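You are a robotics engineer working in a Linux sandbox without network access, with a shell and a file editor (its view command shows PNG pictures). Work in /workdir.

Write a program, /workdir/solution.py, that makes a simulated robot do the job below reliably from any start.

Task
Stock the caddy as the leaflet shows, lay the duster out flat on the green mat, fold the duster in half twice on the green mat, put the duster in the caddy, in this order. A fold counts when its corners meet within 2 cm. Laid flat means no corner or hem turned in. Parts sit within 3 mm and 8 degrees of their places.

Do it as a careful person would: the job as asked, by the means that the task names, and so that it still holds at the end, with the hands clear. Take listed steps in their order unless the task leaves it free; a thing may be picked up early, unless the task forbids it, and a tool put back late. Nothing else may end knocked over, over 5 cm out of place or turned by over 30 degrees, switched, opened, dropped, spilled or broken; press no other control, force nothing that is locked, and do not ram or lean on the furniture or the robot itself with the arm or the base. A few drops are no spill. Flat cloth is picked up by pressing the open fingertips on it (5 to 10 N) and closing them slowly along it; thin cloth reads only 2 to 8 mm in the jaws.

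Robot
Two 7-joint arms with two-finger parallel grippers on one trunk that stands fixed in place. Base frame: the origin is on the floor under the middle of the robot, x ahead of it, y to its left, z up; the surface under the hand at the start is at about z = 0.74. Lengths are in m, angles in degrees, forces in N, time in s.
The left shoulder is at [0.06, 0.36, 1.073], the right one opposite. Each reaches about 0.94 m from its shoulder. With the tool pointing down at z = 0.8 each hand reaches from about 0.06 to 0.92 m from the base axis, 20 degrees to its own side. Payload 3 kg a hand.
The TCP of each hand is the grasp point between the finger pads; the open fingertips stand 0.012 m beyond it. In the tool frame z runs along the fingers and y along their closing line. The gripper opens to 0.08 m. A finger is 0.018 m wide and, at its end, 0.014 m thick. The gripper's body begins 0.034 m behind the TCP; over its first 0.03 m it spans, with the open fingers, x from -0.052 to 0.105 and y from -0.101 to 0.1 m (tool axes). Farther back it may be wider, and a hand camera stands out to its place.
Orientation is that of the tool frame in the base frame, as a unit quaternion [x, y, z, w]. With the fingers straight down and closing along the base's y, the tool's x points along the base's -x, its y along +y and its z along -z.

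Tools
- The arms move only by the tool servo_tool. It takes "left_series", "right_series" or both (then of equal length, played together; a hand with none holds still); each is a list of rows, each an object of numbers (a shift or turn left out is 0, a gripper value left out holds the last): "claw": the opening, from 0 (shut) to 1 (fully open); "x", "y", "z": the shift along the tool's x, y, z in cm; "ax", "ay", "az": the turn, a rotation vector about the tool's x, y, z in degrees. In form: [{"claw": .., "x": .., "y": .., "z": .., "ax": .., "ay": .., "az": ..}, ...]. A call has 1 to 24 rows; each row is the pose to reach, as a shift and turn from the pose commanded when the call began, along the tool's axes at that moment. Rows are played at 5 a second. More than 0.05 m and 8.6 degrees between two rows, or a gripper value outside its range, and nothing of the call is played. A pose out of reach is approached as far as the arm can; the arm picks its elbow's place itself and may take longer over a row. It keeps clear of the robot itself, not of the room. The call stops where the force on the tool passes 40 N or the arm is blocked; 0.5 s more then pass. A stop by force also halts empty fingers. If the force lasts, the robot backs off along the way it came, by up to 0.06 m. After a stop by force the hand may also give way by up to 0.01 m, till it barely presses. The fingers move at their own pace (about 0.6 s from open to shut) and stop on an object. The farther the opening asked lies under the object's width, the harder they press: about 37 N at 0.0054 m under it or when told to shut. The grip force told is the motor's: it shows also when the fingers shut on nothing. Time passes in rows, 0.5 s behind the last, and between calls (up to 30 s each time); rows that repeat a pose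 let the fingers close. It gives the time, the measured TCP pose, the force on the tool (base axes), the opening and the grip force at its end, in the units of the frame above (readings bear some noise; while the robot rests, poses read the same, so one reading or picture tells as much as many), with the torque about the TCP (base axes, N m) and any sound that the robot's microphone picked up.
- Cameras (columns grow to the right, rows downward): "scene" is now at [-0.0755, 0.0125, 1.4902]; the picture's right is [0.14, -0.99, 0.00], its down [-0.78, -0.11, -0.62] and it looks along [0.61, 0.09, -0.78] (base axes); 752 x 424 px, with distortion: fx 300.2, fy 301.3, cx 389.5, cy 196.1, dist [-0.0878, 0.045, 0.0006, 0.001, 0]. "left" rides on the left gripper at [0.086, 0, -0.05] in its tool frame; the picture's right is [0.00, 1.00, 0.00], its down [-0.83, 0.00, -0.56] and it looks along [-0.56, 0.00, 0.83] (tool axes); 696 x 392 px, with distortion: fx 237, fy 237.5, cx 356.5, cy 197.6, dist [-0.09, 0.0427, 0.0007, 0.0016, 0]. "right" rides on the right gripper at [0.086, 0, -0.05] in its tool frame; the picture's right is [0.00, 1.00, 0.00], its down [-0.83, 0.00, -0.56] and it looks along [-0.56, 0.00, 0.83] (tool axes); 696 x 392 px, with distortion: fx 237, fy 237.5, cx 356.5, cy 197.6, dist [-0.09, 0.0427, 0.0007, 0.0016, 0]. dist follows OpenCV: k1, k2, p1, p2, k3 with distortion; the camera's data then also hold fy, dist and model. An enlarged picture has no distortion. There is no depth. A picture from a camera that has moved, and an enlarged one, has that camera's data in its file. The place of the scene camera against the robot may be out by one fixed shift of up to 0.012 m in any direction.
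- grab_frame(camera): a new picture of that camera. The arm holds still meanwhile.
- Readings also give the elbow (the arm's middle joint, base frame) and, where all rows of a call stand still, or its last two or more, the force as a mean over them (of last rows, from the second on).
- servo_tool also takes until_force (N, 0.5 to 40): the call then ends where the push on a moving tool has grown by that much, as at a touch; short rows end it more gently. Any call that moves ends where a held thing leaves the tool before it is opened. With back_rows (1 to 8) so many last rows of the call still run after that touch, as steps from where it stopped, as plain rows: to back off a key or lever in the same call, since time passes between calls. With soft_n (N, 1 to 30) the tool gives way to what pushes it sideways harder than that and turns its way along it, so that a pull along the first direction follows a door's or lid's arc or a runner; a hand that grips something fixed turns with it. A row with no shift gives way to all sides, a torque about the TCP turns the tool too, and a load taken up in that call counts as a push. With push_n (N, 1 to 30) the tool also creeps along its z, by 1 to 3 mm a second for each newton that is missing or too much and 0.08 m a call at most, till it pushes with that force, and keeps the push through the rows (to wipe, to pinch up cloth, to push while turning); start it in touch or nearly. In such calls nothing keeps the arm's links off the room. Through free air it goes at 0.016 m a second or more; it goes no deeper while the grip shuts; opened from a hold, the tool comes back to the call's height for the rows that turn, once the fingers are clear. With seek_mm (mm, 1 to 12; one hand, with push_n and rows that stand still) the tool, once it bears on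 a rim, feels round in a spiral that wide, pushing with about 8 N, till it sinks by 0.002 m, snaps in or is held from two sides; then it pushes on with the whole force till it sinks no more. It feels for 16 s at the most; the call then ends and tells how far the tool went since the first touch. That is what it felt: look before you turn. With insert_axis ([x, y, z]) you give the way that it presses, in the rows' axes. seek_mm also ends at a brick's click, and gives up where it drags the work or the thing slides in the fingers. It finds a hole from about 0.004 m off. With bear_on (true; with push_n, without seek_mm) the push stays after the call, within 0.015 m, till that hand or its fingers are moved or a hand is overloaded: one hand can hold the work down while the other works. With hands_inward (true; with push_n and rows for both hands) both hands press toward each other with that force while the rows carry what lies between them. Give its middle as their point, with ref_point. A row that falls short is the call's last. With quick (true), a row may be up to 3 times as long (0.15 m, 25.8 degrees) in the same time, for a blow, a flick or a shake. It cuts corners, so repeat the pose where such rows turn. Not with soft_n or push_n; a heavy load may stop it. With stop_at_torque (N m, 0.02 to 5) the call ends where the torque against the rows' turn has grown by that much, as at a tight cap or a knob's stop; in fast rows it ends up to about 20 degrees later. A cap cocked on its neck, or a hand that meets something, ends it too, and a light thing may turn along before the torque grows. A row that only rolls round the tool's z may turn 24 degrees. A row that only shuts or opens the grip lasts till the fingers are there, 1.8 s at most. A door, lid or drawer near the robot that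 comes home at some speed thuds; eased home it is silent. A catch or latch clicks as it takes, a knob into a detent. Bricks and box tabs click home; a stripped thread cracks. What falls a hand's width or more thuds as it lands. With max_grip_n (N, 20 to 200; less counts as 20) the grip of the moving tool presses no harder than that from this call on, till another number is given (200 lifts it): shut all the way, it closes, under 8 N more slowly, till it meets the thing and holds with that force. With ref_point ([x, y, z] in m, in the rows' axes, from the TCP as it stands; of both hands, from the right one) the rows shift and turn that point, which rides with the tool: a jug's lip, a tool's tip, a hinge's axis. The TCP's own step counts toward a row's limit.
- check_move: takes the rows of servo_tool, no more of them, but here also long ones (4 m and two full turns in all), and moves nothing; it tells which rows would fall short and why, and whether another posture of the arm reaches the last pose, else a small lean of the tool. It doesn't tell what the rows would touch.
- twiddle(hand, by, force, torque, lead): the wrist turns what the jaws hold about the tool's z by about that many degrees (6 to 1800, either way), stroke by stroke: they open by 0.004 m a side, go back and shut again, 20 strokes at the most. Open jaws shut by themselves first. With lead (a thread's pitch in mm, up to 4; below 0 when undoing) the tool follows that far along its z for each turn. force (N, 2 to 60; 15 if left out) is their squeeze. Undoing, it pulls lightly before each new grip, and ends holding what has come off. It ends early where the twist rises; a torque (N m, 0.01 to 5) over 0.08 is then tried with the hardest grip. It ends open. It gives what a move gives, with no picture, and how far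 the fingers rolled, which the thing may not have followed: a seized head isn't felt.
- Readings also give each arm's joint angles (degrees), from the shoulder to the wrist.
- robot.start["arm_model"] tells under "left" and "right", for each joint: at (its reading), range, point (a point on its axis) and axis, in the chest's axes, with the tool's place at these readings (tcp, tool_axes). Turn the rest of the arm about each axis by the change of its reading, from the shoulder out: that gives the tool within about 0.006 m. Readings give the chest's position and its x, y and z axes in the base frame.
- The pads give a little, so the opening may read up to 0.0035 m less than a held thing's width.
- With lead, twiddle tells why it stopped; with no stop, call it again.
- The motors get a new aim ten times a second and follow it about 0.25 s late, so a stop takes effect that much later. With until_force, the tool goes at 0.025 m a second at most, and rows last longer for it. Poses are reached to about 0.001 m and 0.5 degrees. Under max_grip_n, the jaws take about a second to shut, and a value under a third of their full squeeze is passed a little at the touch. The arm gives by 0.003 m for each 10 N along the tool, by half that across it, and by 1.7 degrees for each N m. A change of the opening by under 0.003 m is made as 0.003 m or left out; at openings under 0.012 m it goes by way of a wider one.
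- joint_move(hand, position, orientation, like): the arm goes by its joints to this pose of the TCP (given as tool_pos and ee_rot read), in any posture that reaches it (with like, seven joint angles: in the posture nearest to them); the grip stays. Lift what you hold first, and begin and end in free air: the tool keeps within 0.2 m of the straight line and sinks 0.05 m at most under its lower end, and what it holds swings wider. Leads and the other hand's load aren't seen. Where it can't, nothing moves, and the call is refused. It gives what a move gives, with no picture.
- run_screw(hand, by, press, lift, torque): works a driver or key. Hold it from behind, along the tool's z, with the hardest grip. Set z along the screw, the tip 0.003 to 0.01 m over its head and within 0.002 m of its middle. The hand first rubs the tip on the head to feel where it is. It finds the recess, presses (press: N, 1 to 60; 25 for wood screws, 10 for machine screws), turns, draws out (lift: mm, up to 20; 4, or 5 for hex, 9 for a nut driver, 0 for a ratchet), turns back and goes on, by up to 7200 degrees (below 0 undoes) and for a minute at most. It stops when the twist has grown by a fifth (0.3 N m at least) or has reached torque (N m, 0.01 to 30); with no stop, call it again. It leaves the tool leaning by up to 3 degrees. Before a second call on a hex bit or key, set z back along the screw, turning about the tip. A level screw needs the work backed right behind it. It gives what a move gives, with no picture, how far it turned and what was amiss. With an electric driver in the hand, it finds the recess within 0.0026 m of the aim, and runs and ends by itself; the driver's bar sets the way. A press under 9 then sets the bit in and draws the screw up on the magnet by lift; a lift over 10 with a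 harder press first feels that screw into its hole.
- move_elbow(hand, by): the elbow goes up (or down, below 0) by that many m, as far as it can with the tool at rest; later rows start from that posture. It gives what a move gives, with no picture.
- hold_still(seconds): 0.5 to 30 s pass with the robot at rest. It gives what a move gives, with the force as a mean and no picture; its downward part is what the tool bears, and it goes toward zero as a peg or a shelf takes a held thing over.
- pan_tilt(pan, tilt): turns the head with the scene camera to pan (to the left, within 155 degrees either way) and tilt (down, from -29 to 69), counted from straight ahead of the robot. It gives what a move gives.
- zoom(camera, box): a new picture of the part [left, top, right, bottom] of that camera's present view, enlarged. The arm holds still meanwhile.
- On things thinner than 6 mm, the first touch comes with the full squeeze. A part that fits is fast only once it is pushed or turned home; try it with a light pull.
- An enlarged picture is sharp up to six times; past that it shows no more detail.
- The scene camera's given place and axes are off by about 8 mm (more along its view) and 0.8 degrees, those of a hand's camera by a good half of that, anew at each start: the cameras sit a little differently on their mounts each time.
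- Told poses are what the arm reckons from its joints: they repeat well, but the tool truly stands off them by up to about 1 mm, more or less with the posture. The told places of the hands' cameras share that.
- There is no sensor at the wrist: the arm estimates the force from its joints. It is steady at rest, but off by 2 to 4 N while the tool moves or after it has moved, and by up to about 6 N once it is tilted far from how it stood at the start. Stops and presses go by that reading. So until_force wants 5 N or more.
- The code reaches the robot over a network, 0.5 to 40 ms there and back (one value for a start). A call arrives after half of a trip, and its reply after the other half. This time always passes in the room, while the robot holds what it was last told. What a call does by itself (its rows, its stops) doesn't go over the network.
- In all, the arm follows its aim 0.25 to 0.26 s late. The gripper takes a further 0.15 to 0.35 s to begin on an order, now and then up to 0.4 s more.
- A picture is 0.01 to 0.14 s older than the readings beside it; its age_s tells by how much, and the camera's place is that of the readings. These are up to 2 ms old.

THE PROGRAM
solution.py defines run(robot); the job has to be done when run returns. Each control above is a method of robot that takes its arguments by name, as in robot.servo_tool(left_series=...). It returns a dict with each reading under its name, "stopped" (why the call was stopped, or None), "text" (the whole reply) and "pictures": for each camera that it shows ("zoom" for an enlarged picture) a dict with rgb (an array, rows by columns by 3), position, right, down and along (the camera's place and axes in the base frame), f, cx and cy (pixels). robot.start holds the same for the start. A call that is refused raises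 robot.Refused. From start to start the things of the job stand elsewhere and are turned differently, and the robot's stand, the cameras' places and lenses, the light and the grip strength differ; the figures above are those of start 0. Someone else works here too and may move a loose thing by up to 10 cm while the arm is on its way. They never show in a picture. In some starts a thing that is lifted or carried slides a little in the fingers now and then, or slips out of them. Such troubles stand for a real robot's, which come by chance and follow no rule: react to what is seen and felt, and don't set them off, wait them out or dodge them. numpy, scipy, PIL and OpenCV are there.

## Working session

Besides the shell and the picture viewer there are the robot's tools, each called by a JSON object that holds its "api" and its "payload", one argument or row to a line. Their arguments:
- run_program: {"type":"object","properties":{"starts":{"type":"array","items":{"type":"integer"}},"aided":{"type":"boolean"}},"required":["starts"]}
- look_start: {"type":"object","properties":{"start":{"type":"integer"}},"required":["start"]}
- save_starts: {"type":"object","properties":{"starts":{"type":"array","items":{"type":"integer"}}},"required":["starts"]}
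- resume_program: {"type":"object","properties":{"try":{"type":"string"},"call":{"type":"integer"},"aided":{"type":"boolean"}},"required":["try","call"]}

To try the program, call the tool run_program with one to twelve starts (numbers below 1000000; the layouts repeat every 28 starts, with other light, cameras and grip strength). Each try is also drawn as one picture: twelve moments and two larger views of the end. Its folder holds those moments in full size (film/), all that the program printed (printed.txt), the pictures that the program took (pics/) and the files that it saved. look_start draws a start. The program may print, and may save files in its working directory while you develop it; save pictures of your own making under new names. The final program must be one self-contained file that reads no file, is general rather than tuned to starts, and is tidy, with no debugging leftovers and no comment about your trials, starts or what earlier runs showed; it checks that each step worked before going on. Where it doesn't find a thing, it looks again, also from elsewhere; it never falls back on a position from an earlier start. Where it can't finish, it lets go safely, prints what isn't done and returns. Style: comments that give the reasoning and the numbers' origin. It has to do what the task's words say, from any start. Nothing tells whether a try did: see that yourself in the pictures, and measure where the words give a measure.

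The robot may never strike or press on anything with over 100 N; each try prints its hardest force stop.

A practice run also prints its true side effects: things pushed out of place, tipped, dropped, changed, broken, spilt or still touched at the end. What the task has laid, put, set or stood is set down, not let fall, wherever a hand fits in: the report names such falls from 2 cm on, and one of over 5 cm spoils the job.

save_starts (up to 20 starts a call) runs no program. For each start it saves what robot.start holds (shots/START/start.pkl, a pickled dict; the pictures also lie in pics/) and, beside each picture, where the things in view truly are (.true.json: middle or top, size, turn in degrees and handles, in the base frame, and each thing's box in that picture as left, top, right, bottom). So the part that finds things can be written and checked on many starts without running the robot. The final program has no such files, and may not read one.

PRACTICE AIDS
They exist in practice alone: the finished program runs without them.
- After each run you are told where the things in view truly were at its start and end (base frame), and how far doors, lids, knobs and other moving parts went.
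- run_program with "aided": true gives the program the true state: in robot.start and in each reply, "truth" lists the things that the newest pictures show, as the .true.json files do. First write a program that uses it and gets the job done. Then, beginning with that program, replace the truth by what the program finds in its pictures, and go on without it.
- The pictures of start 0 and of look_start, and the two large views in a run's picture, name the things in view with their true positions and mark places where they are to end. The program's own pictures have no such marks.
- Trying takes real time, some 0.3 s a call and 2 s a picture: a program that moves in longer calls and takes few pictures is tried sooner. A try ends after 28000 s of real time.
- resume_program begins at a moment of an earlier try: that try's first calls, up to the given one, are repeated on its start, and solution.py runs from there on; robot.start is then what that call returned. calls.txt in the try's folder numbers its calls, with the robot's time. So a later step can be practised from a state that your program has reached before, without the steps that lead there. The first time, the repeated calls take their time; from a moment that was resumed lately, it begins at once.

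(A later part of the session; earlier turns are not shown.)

View /workdir/view/m.png

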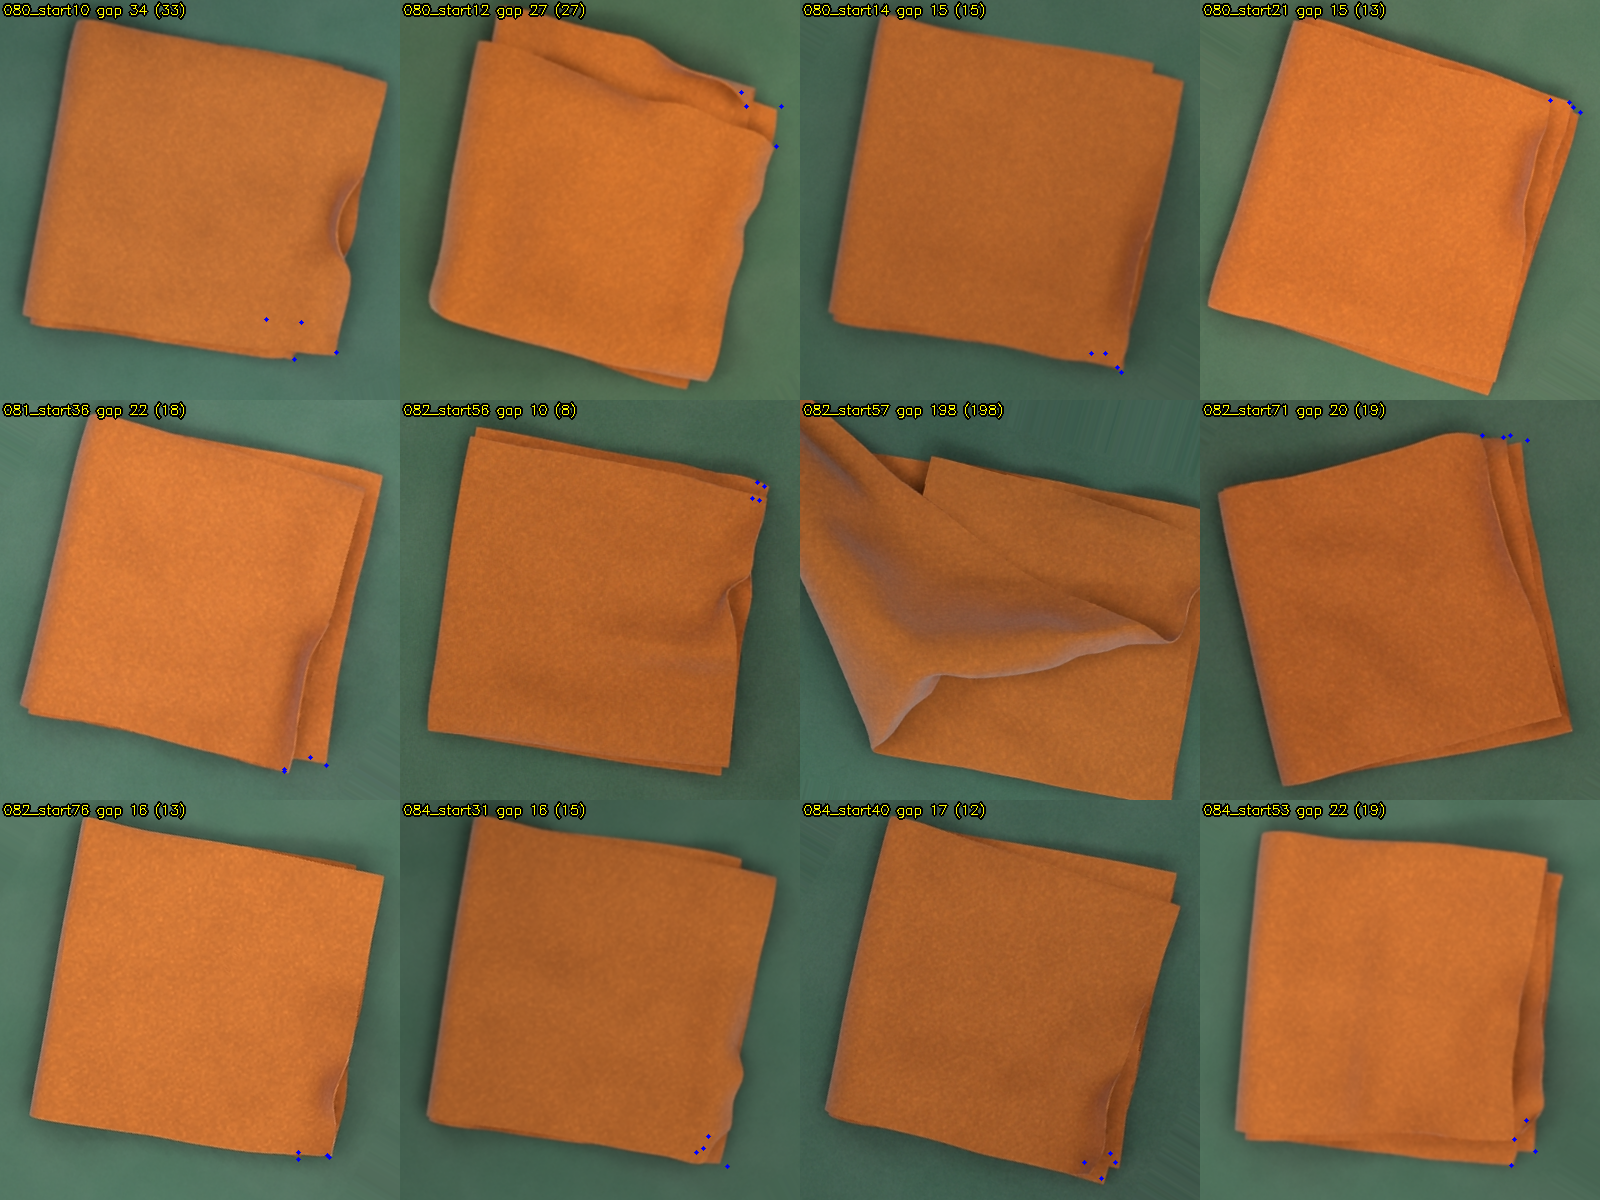

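```bash
cd /workdir && python3 dev/seq.py 079 080 081 082 084 | cut -c1-330; nproc; free -g | head -2
```

```text
079_start0 33 Kx 33 Kx 34 Kx 35 K* 45 T* 61 S 86 sm 90 sm 93 H 102 FLAT 515
079_start1 32 K 39 T 42 Tx 44 T 44 pe 44 S 34 Sx 32 S 42 K 44 K 44 K* 45 K 32 K 32 K 22 K 24 -- 708
079_start2 29 K 58 T* 57 S 86 sm 100 sm 100 H 102 sm 102 H 100 sm 101 S 103 sm 103 sm 103 dr 103 FLAT 673
079_start3 33 K 38 K* 54 T* 41 pe 39 S 39 S 91 sm 100 sm 102 H 103 sm 103 dr 104 FLAT 624
079_start5 34 K 53 T* 53 pe 46 S 90 sm 84 H 101 sm 101 FLAT 426
079_start7 34 K 45 K 52 T 58 S 85 sm 93 sm 99 sm 100 sm 101 H 102 sm 102 FLAT 537
079_start9 34 K 58 T* 49 pe 48 S 86 sm 85 H 88 sm 102 sm 102 H 102 FLAT 536
079_start11 35 K 52 T 56 Sx 55 S 90 sm 93 sm 93 H 104 FLAT 446
079_start14 38 K 43 T 55 Sx 56 S 88 sm 102 sm 102 H 100 sm 103 H 91 sm 103 FLAT 530
079_start15 30 K 47 Kx 47 K* 35 T 47 pe 46 S 81 H 101 sm 101 dr 101 FLAT 378
079_start20 34 K 53 T 50 pe 45 S 47 S 49 K 61 T 61 S 90 sm 93 sm 104 sm 103 H 104 sm 104 sm 104 FLAT 756
079_start23 30 K* 54 T 50 pe 48 S 93 sm 92 H 100 sm 103 FLAT 383
080_start6 32 Kx 37 K 39 T 44 pe 42 Sx 42 T 48 pe 44 S 79 H 96 sm 98 sm 99 -- 572
080_start8 29 K 33 T* 44 pe 37 S 90 sm 87 H 101 sm 101 sm 101 FLAT 385
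080_start10 35 K 41 T 52 pe 45 S 80 H 95 sm 92 Hx 92 S 102 sm 102 FLAT 507
080_start12 29 K* 56 T 50 pe 45 S 80 H 85 sm 88 H 76 S 100 sm 101 dr 102 FLAT 579
080_start13 28 K 40 T 64 Sx 63 S 82 H 99 sm 101 H 80 S 100 sm 102 sm 102 -- 626
080_start14 38 K 61 T 53 pe 46 S 48 S 102 dr 102 FLAT 292
080_start16 31 K 58 T 48 pe 48 S 82 H 101 sm 102 dr 103 FLAT 346
080_start17 28 K 48 T 52 pe 45 S 49 Sx 49 S 50 K 47 T 52 pe 44 S 78 H 98 sm 101 sm 101 dr 100 -- 704
080_start18 28 K 44 Tx 41 K 47 Tx 48 T 47 pe 39 S 89 sm 89 H 96 sm 97 -- 645
080_start21 34 K 49 Tx 50 T* 41 pe 41 S 89 sm 83 H 101 sm 102 FLAT 502
080_start22 28 K* 29 K 44 Tx 44 T 48 pe 40 Sx 40 pe 39 Sx 37 S 88 sm 97 sm 98 -- 597
080_start25 31 K 60 T 52 pe 45 S 41 T 67 S 98 sm 99 sm 100 H 99 sm 101 sm 101 FLAT 586
081_start28 33 Kx 33 Kx 34 K 47 Tx 46 T 48 pe 49 S* 92 sm 91 H 99 sm 99 H 100 sm 100 ir 102 FLAT 723
081_start31 33 K 52 T 50 pe 49 S 83 H 74 Sx 72 S 101 dr 102 ir 103 FLAT 478
081_start34 33 K 35 T* 58 S* 56 S* 80 Hx 77 H 89 sm 102 sm 102 dr 103 ir 104 S* 96 sm 97 -- 734
081_start36 29 K* 44 T 48 pe 44 S* 94 sm 87 H 101 ir 102 FLAT 424
081_start38 35 K 52 T 56 Sx 56 S 103 sm 104 ir 105 FLAT 305
081_start40 29 K 44 Tx 43 T* 44 T 59 S 101 sm 102 ir 103 FLAT 409
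081_start42 38 K 53 T 53 pe 45 S 48 Sx 49 T 49 pe 43 Sx 39 S 37 K* 53 T 64 S 91 sm 100 sm 100 -- 802
081_start44 31 K 52 T* 52 pe 46 S 35 S 32 K 53 T 59 S 99 sm 99 sm 99 -- 614
081_start49 34 K* 78 H 100 sm 100 sm 100 H 102 sm 104 ir 105 FLAT 350
082_start56 33 Kx 33 Kx 34 Kx 35 K* 44 Tx 44 K 43 T* 44 pe 39 S 41 Sx 41 T 48 pe 40 S 78 H 96 sm 101 sm 101 102 ir 104 103 FLAT 933
082_start57 32 K* 39 T* 53 pe 46 Sx 43 S 74 S 101 sm 102 102 H 102 sm 103 ir 104 FLAT 520
082_start58 30 K 41 T 46 pe 46 S 74 S 86 sm 85 H 79 H 97 sm 102 102 S 83 H 98 sm 100 sm 100 -- 921
082_start63 34 K* 43 T 58 S 83 H 83 H 78 S* 82 H 91 sm 93 Hx 92 Sx 89 H 94 sm 94 -- 837
082_start70 38 K 72 T 62 S 101 sm 101 ir 102 FLAT 228
082_start71 30 K 38 T 48 pe 43 S 93 sm 94 H 98 sm 101 sm 101 102 102 ir 102 102 FLAT 498
082_start76 34 K 55 T 50 pe 48 S 103 ir 104 FLAT 294
082_start79 30 K* 36 K* 47 K 53 Tx 51 T 58 S 100 sm 101 102 H 101 sm 102 102 H 102 sm 103 104 S 96 sm 96 S 78 H 79 -- 899
084_start31 33 K 53 Tx 49 Tx 48 K 67 K 84 sm 94 sm 93 H 102 sm 104 sm 104 105 ir 106 FLAT 677
084_start36 29 K* 39 T 52 pe 46 S* 77 H 101 sm 101 ir 104 104 FLAT 394
084_start38 35 K 54 T 58 S 104 103 ir 104 FLAT 251
084_start40 29 K 57 T 56 S 92 sm 92 H 103 sm 103 103 ir 104 FLAT 440
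084_start49 34 K 67 Tx 67 T* 37 pe 37 S* 30 S 32 K 51 T 44 pe 39 S 74 S 75 K 42 Tx 42 -- 642
084_start53 31 K 46 T 54 S 103 sm 103 sm 103 ir 103 103 104 FLAT 349
084_start57 32 K 48 T* 59 S 63 S 96 sm 90 H 100 sm 102 ir 103 FLAT 489
084_start70 37 K 53 T* 36 pe 31 Sx 31 S 25 S 38 K 50 T* 48 pe 44 S 92 sm 97 sm 97 -- 679
084_start71 30 K 47 T 52 pe 46 S 38 S* 89 sm 87 H 103 sm 104 104 ir 104 104 FLAT 541
084_start76 34 K 58 Tx 58 T 62 S 95 sm 93 H 103 ir 104 FLAT 426
2
               total        used        free      shared  buff/cache   available
Mem:               3           0           2           0           1           3
```

```bash
cd /workdir && cat src/20_camera.py src/30_arm.py
```

```text
# ----------------------------------------------------------------------------------- cameras

class View:
    """A picture with its camera's place and axes (right, down, along) and the table's grey in it."""

    def __init__(self, camera, picture, position, axes, grey, opening):
        self.camera, self.picture, self.position, self.axes, self.grey = camera, picture, position, axes, grey
        self.rgb = np.asarray(picture["rgb"], np.float32)
        self.focal = np.array([picture["f"], picture.get("fy", picture["f"])])
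        self.middle = np.array([picture["cx"], picture["cy"]])
        self.dist = picture.get("dist", [0.0] * 5)
        self.shades = np.log(cv2.GaussianBlur(self.rgb, (0, 0), 0.6) / np.float32(grey) + 0.08)
        self.likenesses = {}
        self.opening = opening

    def pixels(self, points):
        """Where the points show in the picture, and whether they do."""
        local = (np.asarray(points) - self.position) @ self.axes
        depth = np.maximum(local[..., 2], 1e-3)
        x, y = local[..., 0] / depth, local[..., 1] / depth
        k1, k2, p1, p2 = self.dist[:4]
        r2 = x * x + y * y
        k = 1 + k1 * r2 + k2 * r2 * r2
        uv = np.stack([x * k + 2 * p1 * x * y + p2 * (r2 + 2 * x * x),
                       y * k + p1 * (r2 + 2 * y * y) + 2 * p2 * x * y], -1) * self.focal + self.middle
        seen = (local[..., 2] > 0.02) & (uv >= 0).all(-1) & (uv <= np.array(self.rgb.shape[1::-1]) - 1).all(-1)
        if self.camera in HANDS:
            # The fingers, 0.105 from the camera, begin 17 degrees below its axis, and the body at 37.
            seen &= y < np.where(np.abs(x) < self.opening / 2 / 0.105, math.tan(math.radians(36)), math.tan(math.radians(15.5)))
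        return uv, seen

    def colours(self, points, image=None):
        """The colours at these points (or the values of another image of the same size)."""
        image = self.rgb if image is None else image
        uv, seen = self.pixels(points)
        layers = image.reshape(image.shape[:2] + (-1,))
        values = np.stack([ndimage.map_coordinates(layers[..., i], [uv[..., 1], uv[..., 0]], order=1, mode="nearest")
                           for i in range(layers.shape[2])], -1)
        return (values if image.ndim == 3 else values[..., 0]), seen

    def likeness(self, colour):
        """From 0 to 1 for each pixel. Shade changes brightness far more than hue, so hue counts more."""
        if colour not in self.likenesses:
            off = self.shades - np.log(np.float32(colour) + 0.08)
            light = off.mean(-1)
            hue = np.linalg.norm(off - light[..., None], axis=-1)
            coloured = np.ptp(colour) > 0.2 * max(colour)
            self.likenesses[colour] = 1 / (1 + (light / (0.55 if coloured else 0.35)) ** 4 + (hue / (0.22 if coloured else 0.1)) ** 4)
        return self.likenesses[colour]


def level_grid(centre, half, z, step):
    """Points on a level plane; rows run along x and columns along y."""
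    half = np.broadcast_to(half, 2)
    x, y = (centre[i] + np.arange(-round(half[i] / step), round(half[i] / step) + 1) * step for i in (0, 1))
    return np.stack(np.broadcast_arrays(x[:, None], y[None, :], z), -1).astype(float)


def blobs(mask):
    """The connected parts of a mask, largest first."""
    labels, count = ndimage.label(mask)
    order = np.argsort(-np.bincount(labels.ravel(), minlength=count + 1)[1:])
    return (labels == i + 1 for i in order)


def edge_offsets(view, points, normals, reach, signal, contrast, run=0.003):
    """How far along its normal from each point `signal` of the colour falls; NaN where it doesn't.

    The profile is averaged over `run` either way along the edge, against the grain of the picture."""
    steps = np.linspace(-reach, reach, 41)
    along = np.cross(normals, UP)[:, None, None] * np.linspace(-run, run, 5)[None, None, :, None]
    rgb, seen = view.colours(points[:, None, None] + normals[:, None, None] * steps[None, :, None, None] + along)
    profiles = signal(rgb).mean(2)
    offsets = np.full(len(points), np.nan)
    for i, profile in enumerate(profiles):
        inside, outside = np.median(profile[:7]), np.median(profile[-7:])
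        level = profile - (inside + outside) / 2
        falls = np.flatnonzero((level[:-1] > 0) & (level[1:] <= 0))
        if seen[i].all() and inside - outside > contrast and len(falls) == 1:
            j = falls[0]
            offsets[i] = steps[j] + (steps[1] - steps[0]) * level[j] / (level[j] - level[j + 1])
    return offsets


def greenness(rgb):
    """High on the mat, and about nil on all that borders on it: grey table, wood, floor, duster."""
    return np.maximum(0, 2 * rgb[..., 1] - rgb[..., 0] - np.maximum(rgb[..., 0], rgb[..., 2]))


def soften(misses):
    """Residuals whose squares grow ever more slowly beyond 1, so that stray points count little."""
    return np.sign(misses) * np.sqrt(np.log1p(misses ** 2))


# -------------------------------------------------------------------------------------- arms

def hand_points(opening):
    """Points on the outside of the gripper in the tool frame, close enough to meet a thin tube.

    The body is 0.064 thick; only its plug and the camera stand out to the told limits."""
    body = itertools.product(np.linspace(-0.032, 0.032, 6), np.linspace(-0.101, 0.101, 17), [-0.034])
    shoulders = itertools.product([-0.032, 0.032], np.linspace(-0.101, 0.101, 5), [-0.1])
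    plug = itertools.product([-0.052], [-0.03, 0.0, 0.03], [-0.045, -0.1])
    camera = itertools.product([0.05, 0.065, 0.08, 0.093, 0.105], [-0.024, -0.008, 0.008, 0.024], [-0.034])
    profile = [(0, TIP), (0.007, TIP), (0.014, TIP), (0.014, -0.004), (0.021, -0.015), (0.028, -0.025)]
    fingers = [(x, s * (opening / 2 + y), z) for x in (-0.009, 0, 0.009) for s in (-1, 1) for y, z in profile]
    return np.array([*body, *shoulders, *plug, *camera, (0.112, 0, -0.07), *fingers])


class Arm:
    """Kinematics of one arm from robot.start["arm_model"], for many postures at once."""

    # Balls that fill the hand and the wrist: x, y, z in the tool frame, and the radius.
    HAND_BALLS = np.array([[0, 0, -0.012, 0.026], [0.086, 0, -0.055, 0.028], [-0.035, 0, -0.075, 0.02]]
                          + [[0, y, -0.066, 0.036] for y in (-0.07, -0.035, 0, 0.035, 0.07)]
                          + [[0, 0, -0.13, 0.05], [0, 0, -0.185, 0.055], [0, 0, -0.24, 0.055]])
    RADII = np.r_[HAND_BALLS[:, 3], 0.075, 0.07, 0.065, 0.065, 0.08, 0.07, 0.07, 0.08]
    # The robot gives the wrist and the forearm's end this much more room, and may stall an arm for it.
    BERTHS = np.r_[[0] * len(HAND_BALLS), 0.042, 0.025, [0] * 6]

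    def __init__(self, model, origin, axes):
        self.zero = np.radians(model["at"])
        self.low, self.high = np.radians(model["range"]).T
        self.points = np.array(model["point"]) @ axes.T + origin
        self.axes = np.array([unit(axes @ a) for a in model["axis"]])
        self.tcp = axes @ model["tcp"] + origin
        self.tool = Rotation.from_matrix(axes @ np.transpose(model["tool_axes"])).as_matrix()
        self.shoulder = self.points[0]

    def forward(self, q):
        """TCP, tool axes, and the point and axis of each joint."""
        turn, shift = np.tile(np.eye(3), (len(q), 1, 1)), np.zeros((len(q), 3))
        points, axes = np.zeros((2, len(q), 7, 3))
        for i in range(7):
            points[:, i], axes[:, i] = turn @ self.points[i] + shift, turn @ self.axes[i]
            cross, by = np.cross(np.eye(3), self.axes[i]), (q[:, i] - self.zero[i])[:, None, None]
            turn = turn @ (np.eye(3) + np.sin(by) * cross + (1 - np.cos(by)) * (cross @ cross))
            shift = points[:, i] - turn @ self.points[i]
        return turn @ self.tcp + shift, turn @ self.tool, points, axes

    def guess(self, p, R):
        """The elbow-up posture, swung towards p and rolled towards R."""
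        q = np.tile(np.radians([0.0, 15, 0, 125, 0, 40, 0]), (len(p), 1))
        tcp, tool, _, axes = (a[0] for a in self.forward(q[:1]))
        out = p - self.shoulder
        swing = wrap(np.degrees(np.arctan2(out[:, 1], out[:, 0])) - heading(tcp - self.shoulder))
        roll = np.degrees(np.arctan2(R[:, 1, 1], R[:, 0, 1])) - heading(tool[:, 1]) - swing
        middle = np.degrees(self.low[6] + self.high[6]) / 2
        q[:, 0] = np.radians(swing * np.sign(axes[0, 2]))
        q[:, 6] = np.radians(middle + wrap(roll * np.sign(axes[6, 2]) - middle))
        return q

    def solve(self, p, R, q, steps=12):
        """Postures near q that bring the tool to p and R, and by how much they miss.

        Damped least squares; the spare freedom keeps the elbow upright, as the robot does."""
        for _ in range(steps):
            q = np.clip(q, self.low, self.high)
            tcp, tool, points, axes = self.forward(q)
            miss = np.c_[p - tcp, 0.3 * Rotation.from_matrix(R @ tool.transpose(0, 2, 1)).as_rotvec()]
            J = np.concatenate([np.cross(axes, tcp[:, None] - points), 0.3 * axes], 2).transpose(0, 2, 1)
            wish = -0.3 * q * [0, 0, 1, 0, 0, 0, 0]
            step = np.linalg.solve(J @ J.transpose(0, 2, 1) + 3e-4 * np.eye(6), miss[..., None] - J @ wish[..., None])
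            step = (J.transpose(0, 2, 1) @ step)[..., 0] + wish
            q = q + step / np.maximum(1, np.abs(step).max(1) / 0.4)[:, None]
        return np.clip(q, self.low, self.high), np.linalg.norm(miss, axis=1)

    def strain(self, q):
        """0 in the free range; 1 for each joint at its limit or for an elbow all but straight."""
        low = np.where(np.arange(7) == 3, np.radians(30), self.low)
        room = np.degrees(np.minimum(q - low, self.high - q)) / [15, 15, 15, 9, 15, 15, 20]
        return (np.maximum(0, 1 - room) ** 2).sum(-1)

    def balls(self, q):
        """Centres of the balls that fill the arm, from the fingers up to the shoulder."""
        tcp, tool, points, _ = self.forward(q)
        shoulder, upper, elbow, wrist = points[:, 0], points[:, 2], points[:, 3], points[:, 5]
        links = [wrist + (elbow - wrist) * f for f in (0, 0.25, 0.5, 0.75, 1)]
        links += [shoulder + (upper - shoulder) * f for f in (0.8, 0.4, 0)]
        return np.concatenate([tcp[:, None] + self.HAND_BALLS[:, :3] @ tool.transpose(0, 2, 1), np.stack(links, 1)], 1)


def arms_apart(balls, others):
    """The gap between two arms for each pair of postures, and what the berths leave of it."""
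    gaps = np.linalg.norm(balls[:, :, None] - others[:, None], axis=-1) - Arm.RADII[:, None] - Arm.RADII
    return gaps.min((1, 2)), (gaps - np.maximum(Arm.BERTHS[:, None], Arm.BERTHS)).min((1, 2))


def other(hand):
    return HANDS[hand == "left"]


class Rig:
    """The robot as seen from the table: readings, pictures, planning and moves."""

    def __init__(self, robot):
        self.robot, self.last = robot, robot.start
        self.mounts = {hand: np.zeros(6) for hand in HANDS}   # each camera's shift and turn off its told place
        self.greys = {camera: np.full(3, 140.0) for camera in HANDS + ("scene",)}
        self.loads = {hand: np.zeros((0, 3)) for hand in HANDS}   # points of what a hand holds, in its frame
        self.solids = {}
        self.set_frame(np.array([0, 0, TABLE_HEIGHT]), np.eye(3))

    def set_frame(self, origin, axes):
        self.origin, self.axes = origin, axes
        start = self.robot.start
        chest = axes.T @ (start["chest position"] - origin), axes.T @ np.transpose(start["chest axes"])
        self.arms = {hand: Arm(start["arm_model"][hand], *chest) for hand in HANDS}

    def shift_frame(self, shift, turn):
        self.set_frame(self.origin + self.axes @ shift, self.axes @ spin(turn))

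    def call(self, name, **arguments):
        try:
            reply = getattr(self.robot, name)(**arguments)
        except self.robot.Refused as refusal:
            return {"stopped": "refused: %s" % refusal}
        if "left_tool_pos" in reply:
            self.last = reply
        return reply

    # Readings and pictures.

    def pose(self, hand):
        return (self.axes.T @ (self.last[hand + "_tool_pos"] - self.origin),
                self.axes.T @ Rotation.from_quat(self.last[hand + "_ee_rot"]).as_matrix())

    def joints(self, hand):
        return np.radians(self.last[hand + "_joint angles"])[None]

    def opening(self, hand):
        return self.last[hand + "_width"]

    def force(self, hand):
        return self.axes.T @ self.last[hand + "_ft_force"]

    def view(self, camera, picture):
        position = self.axes.T @ (picture["position"] - self.origin)
        axes = self.axes.T @ np.stack([picture[k] for k in ("right", "down", "along")], 1)
        if camera in HANDS:
            mount = self.mounts[camera]
            position, axes = position + axes @ mount[:3], axes @ Rotation.from_rotvec(mount[3:]).as_matrix()
        return View(camera, picture, position, axes, self.greys[camera], self.opening(camera) if camera in HANDS else 0)

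    def look(self, camera):
        return self.view(camera, self.call("grab_frame", camera=camera)["pictures"][camera])

    def zoom(self, view, points):
        """An enlargement of the part of `view` that holds these points."""
        uv = view.pixels(np.reshape(points, (-1, 3)))[0]
        size = np.array(view.rgb.shape[1::-1])
        low = np.clip(uv.min(0), 0, size - 20)
        box = np.r_[low, np.clip(uv.max(0), low + 20, size)]
        return self.view(view.camera, self.call("zoom", camera=view.camera, box=box.tolist())["pictures"]["zoom"])

    # Planning.

    def clearance(self, hand, q, opening, ignore=()):
        """For each posture, the smallest gap between this arm and the things in the room."""
        arm = self.arms[hand]
        tcp, tool = arm.forward(q)[:2]
        points = tcp[:, None] + np.r_[hand_points(opening), self.loads[hand]] @ tool.transpose(0, 2, 1)
        balls = arm.balls(q)[:, 8:-3]
        gap = np.full(len(q), 0.1)
        for name, solid in self.solids.items():
            if name not in ignore:
                gap = np.minimum(gap, (solid.distance(balls) - arm.RADII[8:-3]).min(1))
                near = solid.distance(tcp) < 0.2
                gap[near] = np.minimum(gap[near], solid.distance(points[near]).min(1))
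        return gap

    def weigh(self, hand, paths, opening=FULL_OPENING, ignore=(), start=None):
        """Cost and postures of each path (a list of poses); a cost over 10 rules a path out.

        The cost rises to 5.5 as joints near their limits, and to 10 as a gap shrinks from 25 mm to nil."""
        arm = self.arms[hand]
        P, R = (np.array([[pose[i] for pose in path] for path in paths]) for i in (0, 1))
        q = arm.guess(P[:, 0], R[:, 0]) if start is None else np.repeat(start, len(P), 0)
        postures, cost = [], np.zeros(len(P))
        for k in range(P.shape[1]):
            q, miss = arm.solve(P[:, k], R[:, k], q, 12 if k else 25)
            tight = np.maximum(0, 1 - self.clearance(hand, q, opening, ignore) / 0.025)
            cost = np.maximum(cost, 5.5 * np.tanh(1.3 * arm.strain(q)) + 3000 * np.maximum(0, miss - 0.001) + 10 * tight ** 2)
            postures.append(q)
        return cost, np.stack(postures, 1)

    def effort(self, hand, q):
        """A small cost for how far the joints have to go to these postures."""
        return 0.2 * np.abs(q - self.joints(hand)).max(-1)

    # Moves.

    def play(self, tracks, **options):
        """Send rows of (position, axes, opening or None) for one hand or both; None unless stopped."""
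        for first in range(0, max(map(len, tracks.values())), ROWS):
            series = {}
            for hand, track in tracks.items():
                p0, R0 = self.pose(hand)
                if length(track[first][0] - p0) > 0.049 or angle_between(track[first][1], R0) > 8.4:
                    return "the %s arm has fallen short" % hand
                series[hand + "_series"] = rows = []
                for p, R, opening in track[first:first + ROWS]:
                    step = np.r_[100 * R0.T @ (p - p0), Rotation.from_matrix(R0.T @ R).as_rotvec(degrees=True)]
                    rows.append(dict(zip(("x", "y", "z", "ax", "ay", "az"), step.tolist())))
                    if opening is not None:
                        rows[-1]["claw"] = float(np.clip(opening / FULL_OPENING, 0, 1))
            stopped = self.call("servo_tool", **series, **options)["stopped"]
            if stopped:
                return stopped
        return None

    def glide(self, paths, speed=0.2, opening=None, ease=2, rest=0, **options):
        """Go through the poses of each hand's path in step, gathering speed over `ease` rows."""
        paths = {hand: [self.pose(hand)] + list(path) for hand, path in paths.items()}
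        spans = np.max([[max(length(b[0] - a[0]) / min(speed / 5, ROW_SHIFT), angle_between(a[1], b[1]) / ROW_TURN, 1e-3)
                         for a, b in zip(path, path[1:])] for path in paths.values()], 0)
        marks = np.r_[0, np.cumsum(spans)]
        count = math.ceil(marks[-1]) + 2 * (ease - 1)
        pace = np.minimum(ease, np.minimum(np.arange(1, count + 1), np.arange(count, 0, -1)))
        times = np.minimum(np.cumsum(pace) / pace.sum(), 1) * marks[-1]
        times = np.r_[times, [marks[-1]] * rest]
        tracks = {}
        for hand, path in paths.items():
            positions = np.stack([np.interp(times, marks, [p[i] for p, _ in path]) for i in range(3)], 1)
            axes = Slerp(marks, Rotation.from_matrix([R for _, R in path]))(times).as_matrix()
            tracks[hand] = [(p, R, opening) for p, R in zip(positions, axes)]
        return self.play(tracks, **options)

    def route(self, hand, goal, posture, opening):
        """Poses that lead to the goal over everything in the way, and their smallest gap.

        The hand rises, crosses as the joints would (which keeps the wrist's roll in range and the
        hand off its own shoulder) and comes down. The lowest crossing with room to spare is taken;
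        if there is none, as along the wall, the hand is drawn in towards its shoulder on the way.
        With a load, which may slip, it keeps low rather than straight, and makes do with less room."""
        arm, (p, R), least, best = self.arms[hand], self.pose(hand), np.inf, None
        others = self.arms[other(hand)].balls(self.joints(other(hand)))
        ways, room = itertools.product((0, 0.08, 0.16), (0, 0.03, 0.06, 0.1, 0.14, 0.19, 0.24, 0.3, 0.36)), 0.025
        if len(self.loads[hand]):
            ways, room = ((pull, height) for height in np.arange(0.1, 0.27, 0.02) for pull in (0, 0.03, 0.07, 0.12)), 0.008
        for pull, height in ways:
            ends = np.array([at(p, max(p[2], height)), at(goal[0], max(goal[0][2], height))])
            q = arm.solve(ends, np.array([R, goal[1]]), np.r_[self.joints(hand), posture[None]])[0]
            share = np.linspace(0, 1, 13)[:, None]
            q = q[0] + (q[1] - q[0]) * share
            tcp, tool = arm.forward(q)[:2]
            tcp += pull * np.minimum(1, 4 * np.minimum(share, 1 - share)) * unit(arm.shoulder - ends.mean(0))
            tcp[:, 2] = ends[0, 2] + (ends[1, 2] - ends[0, 2]) * share[:, 0]
            q, miss = arm.solve(tcp, tool, q, 6)
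            gaps = np.minimum(self.clearance(hand, q, opening), arms_apart(arm.balls(q), others)[1])
            gaps -= 3 * miss
            want = length(np.maximum(0, room - gaps))
            if want < least - 0.002:
                least, best = want, (list(zip(tcp, tool)) + [goal], gaps.min())
            if not want:
                break
        return best

    def travel(self, hand, goal, posture=None, opening=None, speed=0.22, alone=True):
        """Bring the tool to the goal through free air. The other arm makes way: at once if this one
        is to work alone, and else if it has to."""
        if posture is None:
            posture = self.weigh(hand, [[goal]])[1][0, 0]
        for attempt in range(3):
            span = max(self.opening(hand), opening or 0)
            path, gap = self.route(hand, goal, posture, span)
            if (alone or gap < 0.015 or attempt) and not self.parked(other(hand)) and not len(self.loads[other(hand)]):
                self.park(other(hand))
                path = self.route(hand, goal, posture, span)[0]
            if "left the tool" in (self.glide({hand: path}, speed, opening) or ""):
                return False
            if self.reached(hand, goal):
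                return True
        return False

    def reached(self, hand, goal, within=0.005):
        p, R = self.pose(hand)
        return length(p - goal[0]) < within and angle_between(R, goal[1]) < 3

    def parking(self, hand):
        """A pose out to the arm's own side, higher than the leaflets, the tallest things about, and
        far enough out for the upper arm to lean forward: upright, the shoulder's joints may swap roles."""
        swing = heading(self.axes[0]) + (60 if hand == "left" else -60)
        return at(self.arms[hand].shoulder[:2] + 0.62 * way(swing), 0.32), downward(swing + 180)

    def parked(self, hand):
        return length(self.pose(hand)[0] - self.parking(hand)[0]) < 0.03

    def park(self, hand):
        goal = self.parking(hand)
        for attempt in range(3):
            if self.parked(hand):
                break
            if attempt:
                # The robot stalls an arm that is too near the other one, till the hands part.
                (p, R), (q, S) = self.pose(hand), self.pose(other(hand))
                away = at(0.04 * unit((p - q)[:2]), 0.02)
                self.glide({hand: [(p + away, R)], other(hand): [(q + away * [-1, -1, 1], S)]}, 0.1)
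            posture = self.weigh(hand, [[goal]])[1][0, 0]
            self.glide({hand: self.route(hand, goal, posture, self.opening(hand))[0]}, 0.22)
            self.straighten(hand, 0.6)

    def straighten(self, hand, within):
        """Set the elbow upright again, as the plans have it, if it has wandered and there is room."""
        q = self.joints(hand)
        upright = self.weigh(hand, [[self.pose(hand)]])[1][0]
        between = q + (upright - q) * np.linspace(0, 1, 9)[:, None]
        if np.abs(upright - q).max() > within and self.clearance(hand, between, self.opening(hand)).min() > 0.04:
            self.call("joint_move", hand=hand, position=self.last[hand + "_tool_pos"], orientation=self.last[hand + "_ee_rot"],
                      like=np.degrees(upright[0]).tolist())

    def set_opening(self, hands, opening, rows=4):
        """The fingers begin up to 0.75 s late, so the pose is repeated till they are there."""
        rows = [{"claw": float(opening / FULL_OPENING)}] * rows
        return self.call("servo_tool", **{hand + "_series": rows for hand in hands})["stopped"]


def vantage(target, distance, side, lean):
    """The tool's pose from which its camera has the target in the middle of its free field.

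    That field runs from the picture's top (-6 degrees off the tool's z) to the fingers (50)."""
    R = downward(side, lean)
    sight = R @ [-math.sin(math.radians(22)), 0, math.cos(math.radians(22))]
    return np.asarray(target) - distance * sight - R @ CAMERA, R


def look_from(rig, hands, target, distance, sides=range(0, 360, 15), leans=(22, 10, 0), opening=None):
    """Look at the target from the first of the leans that comes easily to one of these hands."""
    options = []
    for hand in hands:
        poses = [vantage(target, distance, side, lean) for lean in leans for side in sides]
        cost, q = rig.weigh(hand, [[pose] for pose in poses])
        cost += rig.effort(hand, q[:, 0]) + 0.8 * np.repeat(np.arange(len(leans)), len(sides))
        i = np.argmin(cost)
        options.append((cost[i], hand, poses[i], q[i, 0]))
    _, hand, pose, posture = min(options, key=lambda option: option[0])
    rig.park(other(hand))
    rig.travel(hand, pose, posture, opening=opening)
    rig.straighten(hand, 0.6)
    return rig.look(hand)
```

```bash
cd /workdir && cat src/00_head.py src/40_table.py dev/offline.py
```

```text
"""Stock the guitar care caddy, then lay out, fold and stow the duster.

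Everything is worked out in the table's frame: its origin lies on the table top under the middle
of the green mat, x points away from the robot, y towards the caddy and z up. Lengths are in m and
angles in degrees, except that joint angles are in radians.
"""
import itertools
import math
from collections import namedtuple

import cv2
import numpy as np
from scipy import ndimage
from scipy.optimize import least_squares
from scipy.spatial.transform import Rotation, Slerp

HANDS = ("left", "right")
UP = np.array([0.0, 0.0, 1.0])

# From the robot's description.
TABLE_HEIGHT = 0.74
FULL_OPENING = 0.08
TIP = 0.012                                   # the fingertips stand this far beyond the TCP
CAMERA = np.array([0.086, 0.0, -0.05])        # a hand's camera in the tool frame
ROW_SHIFT, ROW_TURN, ROWS = 0.045, 7.8, 24    # a little under the limits of servo_tool

# Sizes of the things of the job, measured in close pictures and by touch.
MAT_HALF = np.array([0.16, 0.17])
MAT_TOP = 0.002
TABLE = np.array([[-0.18, -0.185], [0.47, 0.515]])   # its near right corner and its far left one
RIM = 0.03                                    # height of the caddy
FELT = 0.006                                  # height of the caddy's floor
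CADDY_HALF = np.array([0.128, 0.105])
SIDE = 0.25                                   # the duster is a square


class Unfinished(Exception):
    """A step of the job can't be done."""


# Colours relative to the grey of the table under the same light.
WHITE, BLACK, GRAPHITE = (1.2, 1.15, 1.1), (0.27, 0.26, 0.26), (0.42, 0.42, 0.43)
YELLOW, BRASS, RED, BLUE = (1.1, 0.85, 0.28), (0.8, 0.63, 0.3), (0.8, 0.3, 0.27), (0.33, 0.5, 0.8)
BLACK_TOP, WHITE_TOP = (BLACK, (0.48, 0.48, 0.48)), (WHITE, (1.6, 1.55, 1.5))
RED_TOP, BLUE_TOP = (RED, (1.3, 0.68, 0.64)), (BLUE, (0.6, 0.85, 1.25))
BORE = (0.19, 0.11, 0.03), (0.2, 0.17, 0.11), (0.6, 0.6, 0.6)

# The parts in the leaflet's order, which fills the row of holes from left to right. `hole` is the
# place along that row, `grip` the TCP's height over the part's foot, `top` the colours of its upper
# end, and `sections` its body and cap as (from height, to height, half width, colour). Two parts have
# no cap to tell their top by, but a dark `mark` at that height.
Part = namedtuple("Part", "name hole grip square top sections mark", defaults=(None,))
PARTS = [
    Part("guitar polish bottle", 0.0820, 0.063, False, BLACK_TOP, [(0, 0.063, 0.016, WHITE), (0.0713, 0.090, 0.0098, BLACK)]),
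    Part("fret oil bottle", 0.0408, 0.052, False, BLACK_TOP, [(0, 0.052, 0.013, YELLOW), (0.0584, 0.074, 0.008, BLACK)]),
    Part("string wax stick", 0.0064, 0.058, False, RED_TOP, [(0, 0.068, 0.009, RED)], 0.047),
    Part("soundhole humidifier", -0.0253, 0.060, True, BLUE_TOP, [(0, 0.074, 0.0105, BLUE)], 0.058),
    Part("brass slide", -0.0600, 0.052, False, BORE, [(0, 0.060, 0.012, BRASS)]),
    Part("graphite tube", -0.0917, 0.056, False, WHITE_TOP, [(0, 0.038, 0.0075, GRAPHITE), (0.0426, 0.054, 0.0047, WHITE)]),
]
HOLE_ROW = 0.100                              # from the caddy's middle towards its far end
PLAY = 0.001                                  # a hole is this much wider than its part, each side


def girth(part):
    """Half the part's width."""
    return part.sections[0][2]


def stature(part):
    return part.sections[-1][1]

# --------------------------------------------------------------------------------- the table

def mat_in(view):
    """Middle and heading of the mat in a picture of the room, or None."""
    step = 0.004
    grid = level_grid([0.5, 0], [0.55, 0.9], MAT_TOP, step)
    rgb, seen = view.colours(grid)
    green = ndimage.binary_opening(seen & (greenness(rgb) > 0.1 * rgb.sum(-1)), iterations=2)
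    for blob in itertools.islice(blobs(green), 3):
        corners = cv2.boxPoints(cv2.minAreaRect(grid[blob][:, :2].astype(np.float32))).astype(float)
        sides = corners[1] - corners[0], corners[2] - corners[1]
        if all(0.28 < length(side) < 0.38 for side in sides) and blob.sum() * step ** 2 > 0.06:
            # Of the mat's four headings, the table's x is the one that points away from the robot.
            middle = corners.mean(0)
            return middle, heading(middle) + wrap(heading(sides[0]) - heading(middle), 90)
    return None


def find_table(rig):
    """Set the table's frame roughly, from the head's camera."""
    found = mat_in(rig.view("scene", rig.robot.start["pictures"]["scene"]))
    for pan in (0, 30, -30, 60, -60):
        if found:
            break
        for hand in HANDS:
            rig.park(hand)
        rig.call("pan_tilt", pan=pan, tilt=52)
        found = mat_in(rig.look("scene"))
    if not found:
        raise Unfinished("the green mat is nowhere to be seen")
    rig.shift_frame(at(found[0], 0), found[1])
    keep_out(rig)


def keep_out(rig):
    """Behind the table stands the wall, and the benches to either side carry other people's work
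    and leaflets; on the right it is an amplifier, low at its near corner. Until the caddy's half of
    the table has been looked at, it counts as full up to the height of the tallest part."""
    rig.solids.update({"wall": block([0.47, 0.6], [-1.5, 1.5], 1.5),
                       "chassis": block([0.106, 0.47], [-1.5, -0.225], 0.05),
                       "valves": block([0.09, 0.47], [-1.5, -0.29], 0.16),
                       "transformer": block([0.18, 0.47], [-1.5, -0.23], 0.13),
                       "right leaflet": block([0.29, 0.47], [-1.5, -0.2], 0.275),
                       "left bench": block([-0.2, 0.47], [0.56, 1.5], 0.05),
                       "left leaflet": block([0.25, 0.47], [0.56, 1.5], 0.275),
                       "leaflet": block([0.185, 0.47], [0.05, 0.53], 0.275),
                       "unseen": block([-0.2, 0.47], [0.18, 0.56], 0.1)})


def mat_edges(view, reach):
    """Points of the mat's outline that show in the view, each with its side's outward normal."""
    normals = np.repeat([[1.0, 0, 0], [0, 1, 0], [-1, 0, 0], [0, -1, 0]], 20, 0)
    along = np.cross(UP, normals) * np.tile(np.linspace(-0.92, 0.92, 20), 4)[:, None]
    points = (normals + along) * at(MAT_HALF, 0) + MAT_TOP * UP
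    offsets = edge_offsets(view, points, normals, reach, greenness, 20)
    found = np.isfinite(offsets)
    return (points + normals * offsets[:, None])[found], normals[found]


def fit_mount(views, mount, reach, move_mat):
    """The camera's shift and turn, and the mat's, that best line up the mat's edges in all views."""
    sights = []
    for view in views:
        points, normals = mat_edges(view, reach)
        sights.append((view, (points - view.position) @ view.axes, normals))
    # Expected errors: the camera's as told; the mat's as left by the head's camera.
    spread = np.r_[[0.005] * 3, [0.01] * 3, [0.02, 0.02, 2.0] if move_mat else [3e-4, 3e-4, 0.05]]

    def misses(x):
        out = []
        for view, rays, normals in sights:
            origin = view.position + view.axes @ x[:3] - at(x[6:8], 0)
            rays = rays @ (view.axes @ Rotation.from_rotvec(x[3:6]).as_matrix()).T
            points = (origin + rays * ((MAT_TOP - origin[2]) / rays[:, 2:])) @ spin(x[8])
            out.append((points * normals).sum(1) - np.abs(normals[:, :2]) @ MAT_HALF)
        return np.concatenate(out)

    x = least_squares(lambda x: np.r_[soften(misses(x) / (reach / 6)), (x + np.r_[mount, 0, 0, 0]) / spread],
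                      np.zeros(9), x_scale=spread).x
    return x, np.abs(misses(x))


def calibrate(rig, hand, move_mat):
    """Find how a hand's camera really sits, from views of the mat with the wrist rolled widely.

    The told place is out by some 5 mm, which is more than the play of the parts in their holes."""
    for far in (0.36, 0.32, 0.40):
        # Far views tell the camera's turn; near ones, of one corner from both sides, tell its shift.
        tours = [[vantage([0, -0.06, 0], far, side - roll, 0), vantage(corner, 0.18, side - roll, 0), vantage([0, 0, 0], far, side, 15),
                  vantage(corner, 0.18, side + roll, 0), vantage([0, 0.12, 0], far, side + roll, 0)]
                 for side in range(0, 360, 20) for roll in (-75, 75) for corner in ([-0.13, -0.14, 0], [0.13, 0.14, 0], [-0.13, 0.14, 0])]
        cost, q = rig.weigh(hand, tours)
        best = np.argmin(cost + rig.effort(hand, q[:, 0]))
        views = []
        for pose, posture in zip(tours[best], q[best]):
            rig.travel(hand, pose, posture, opening=FULL_OPENING)
            views.append(rig.look(hand))
        for reach in (0.04, 0.015, 0.006, 0.005):
            x, misses = fit_mount(views, rig.mounts[hand], reach, move_mat)
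            rig.mounts[hand] = rig.mounts[hand] + x[:6]
            if move_mat:
                rig.shift_frame(at(x[6:8], 0), x[8])
            views = [rig.view(hand, view.picture) for view in views]
        if len(misses) > 110 and np.median(misses) < 0.001:
            # The table is lighter than the mat by these factors, whatever the camera's colour cast.
            rgb, seen = views[2].colours(level_grid([0, 0], MAT_HALF, MAT_TOP, 0.01))
            rig.greys[hand] = np.median(rgb[seen & (greenness(rgb) > 20)], 0) * [1.75, 1.27, 1.56]
            return [rig.view(hand, view.picture) for view in views]
    raise Unfinished("the %s camera can't be lined up with the mat" % hand)

import sys,pickle,os; sys.path[:0]=['/workdir','/workdir/dev']
os.chdir('/tmp'); import solution as S; os.chdir('/workdir')
import numpy as np, cv2
from solution import *
def truth_frame(n):
    import json,glob
    for f in glob.glob('/workdir/shots/%d/pics/*.true.json'%(n%28)):
        for t in json.load(open(f))['things']:
            if t['name']=='green mat': return np.array(t['top'])-[0,0,0.002], spin(t['yaw']-90)
def load(run): return pickle.load(open('/workdir/runs/%s/views.pkl'%run,'rb'))
def mkview(d,frame=None,mount=None,grey=None):
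    o,A=frame or (d['origin'],d['axes']); p=d['picture']
    pos=A.T@(p['position']-o); ax=A.T@np.stack([p[k] for k in('right','down','along')],1)
    if d['camera'] in HANDS:
        m=d['mounts'][d['camera']] if mount is None else mount
        pos,ax=pos+ax@m[:3],ax@Rotation.from_rotvec(m[3:]).as_matrix()
    return View(d['camera'],p,pos,ax,np.array(grey if grey is not None else d.get('grey',[135.,142,145])),d['last'].get(d['camera']+'_width',0))
def bgr(v): return np.ascontiguousarray(np.clip(v.rgb if hasattr(v,'rgb') else v,0,255).astype(np.uint8)[:,:,::-1])
def dots(im,v,P,col=(0,0,255),r=1,k=1):
    for u in v.pixels(np.reshape(P,(-1,3)))[0]:
        if abs(u).max()<5000: cv2.circle(im,(int((u[0]+.5)*k*16-8),int((u[1]+.5)*k*16-8)),r*16,col,-1,cv2.LINE_AA,4)
def sheet(ims,cols,path='/workdir/view/m.png'):
    h=max(i.shape[0] for i in ims); w=max(i.shape[1] for i in ims); rows=-(-len(ims)//cols); out=np.zeros((h*rows,w*cols,3),np.uint8)
    for k,i in enumerate(ims): out[k//cols*h:k//cols*h+i.shape[0],k%cols*w:k%cols*w+i.shape[1]]=i
    cv2.imwrite(path,out)
def label(im,t): cv2.putText(im,str(t),(3,14),0,0.45,(0,0,0),3); cv2.putText(im,str(t),(3,14),0,0.45,(0,255,255),1); return im
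```

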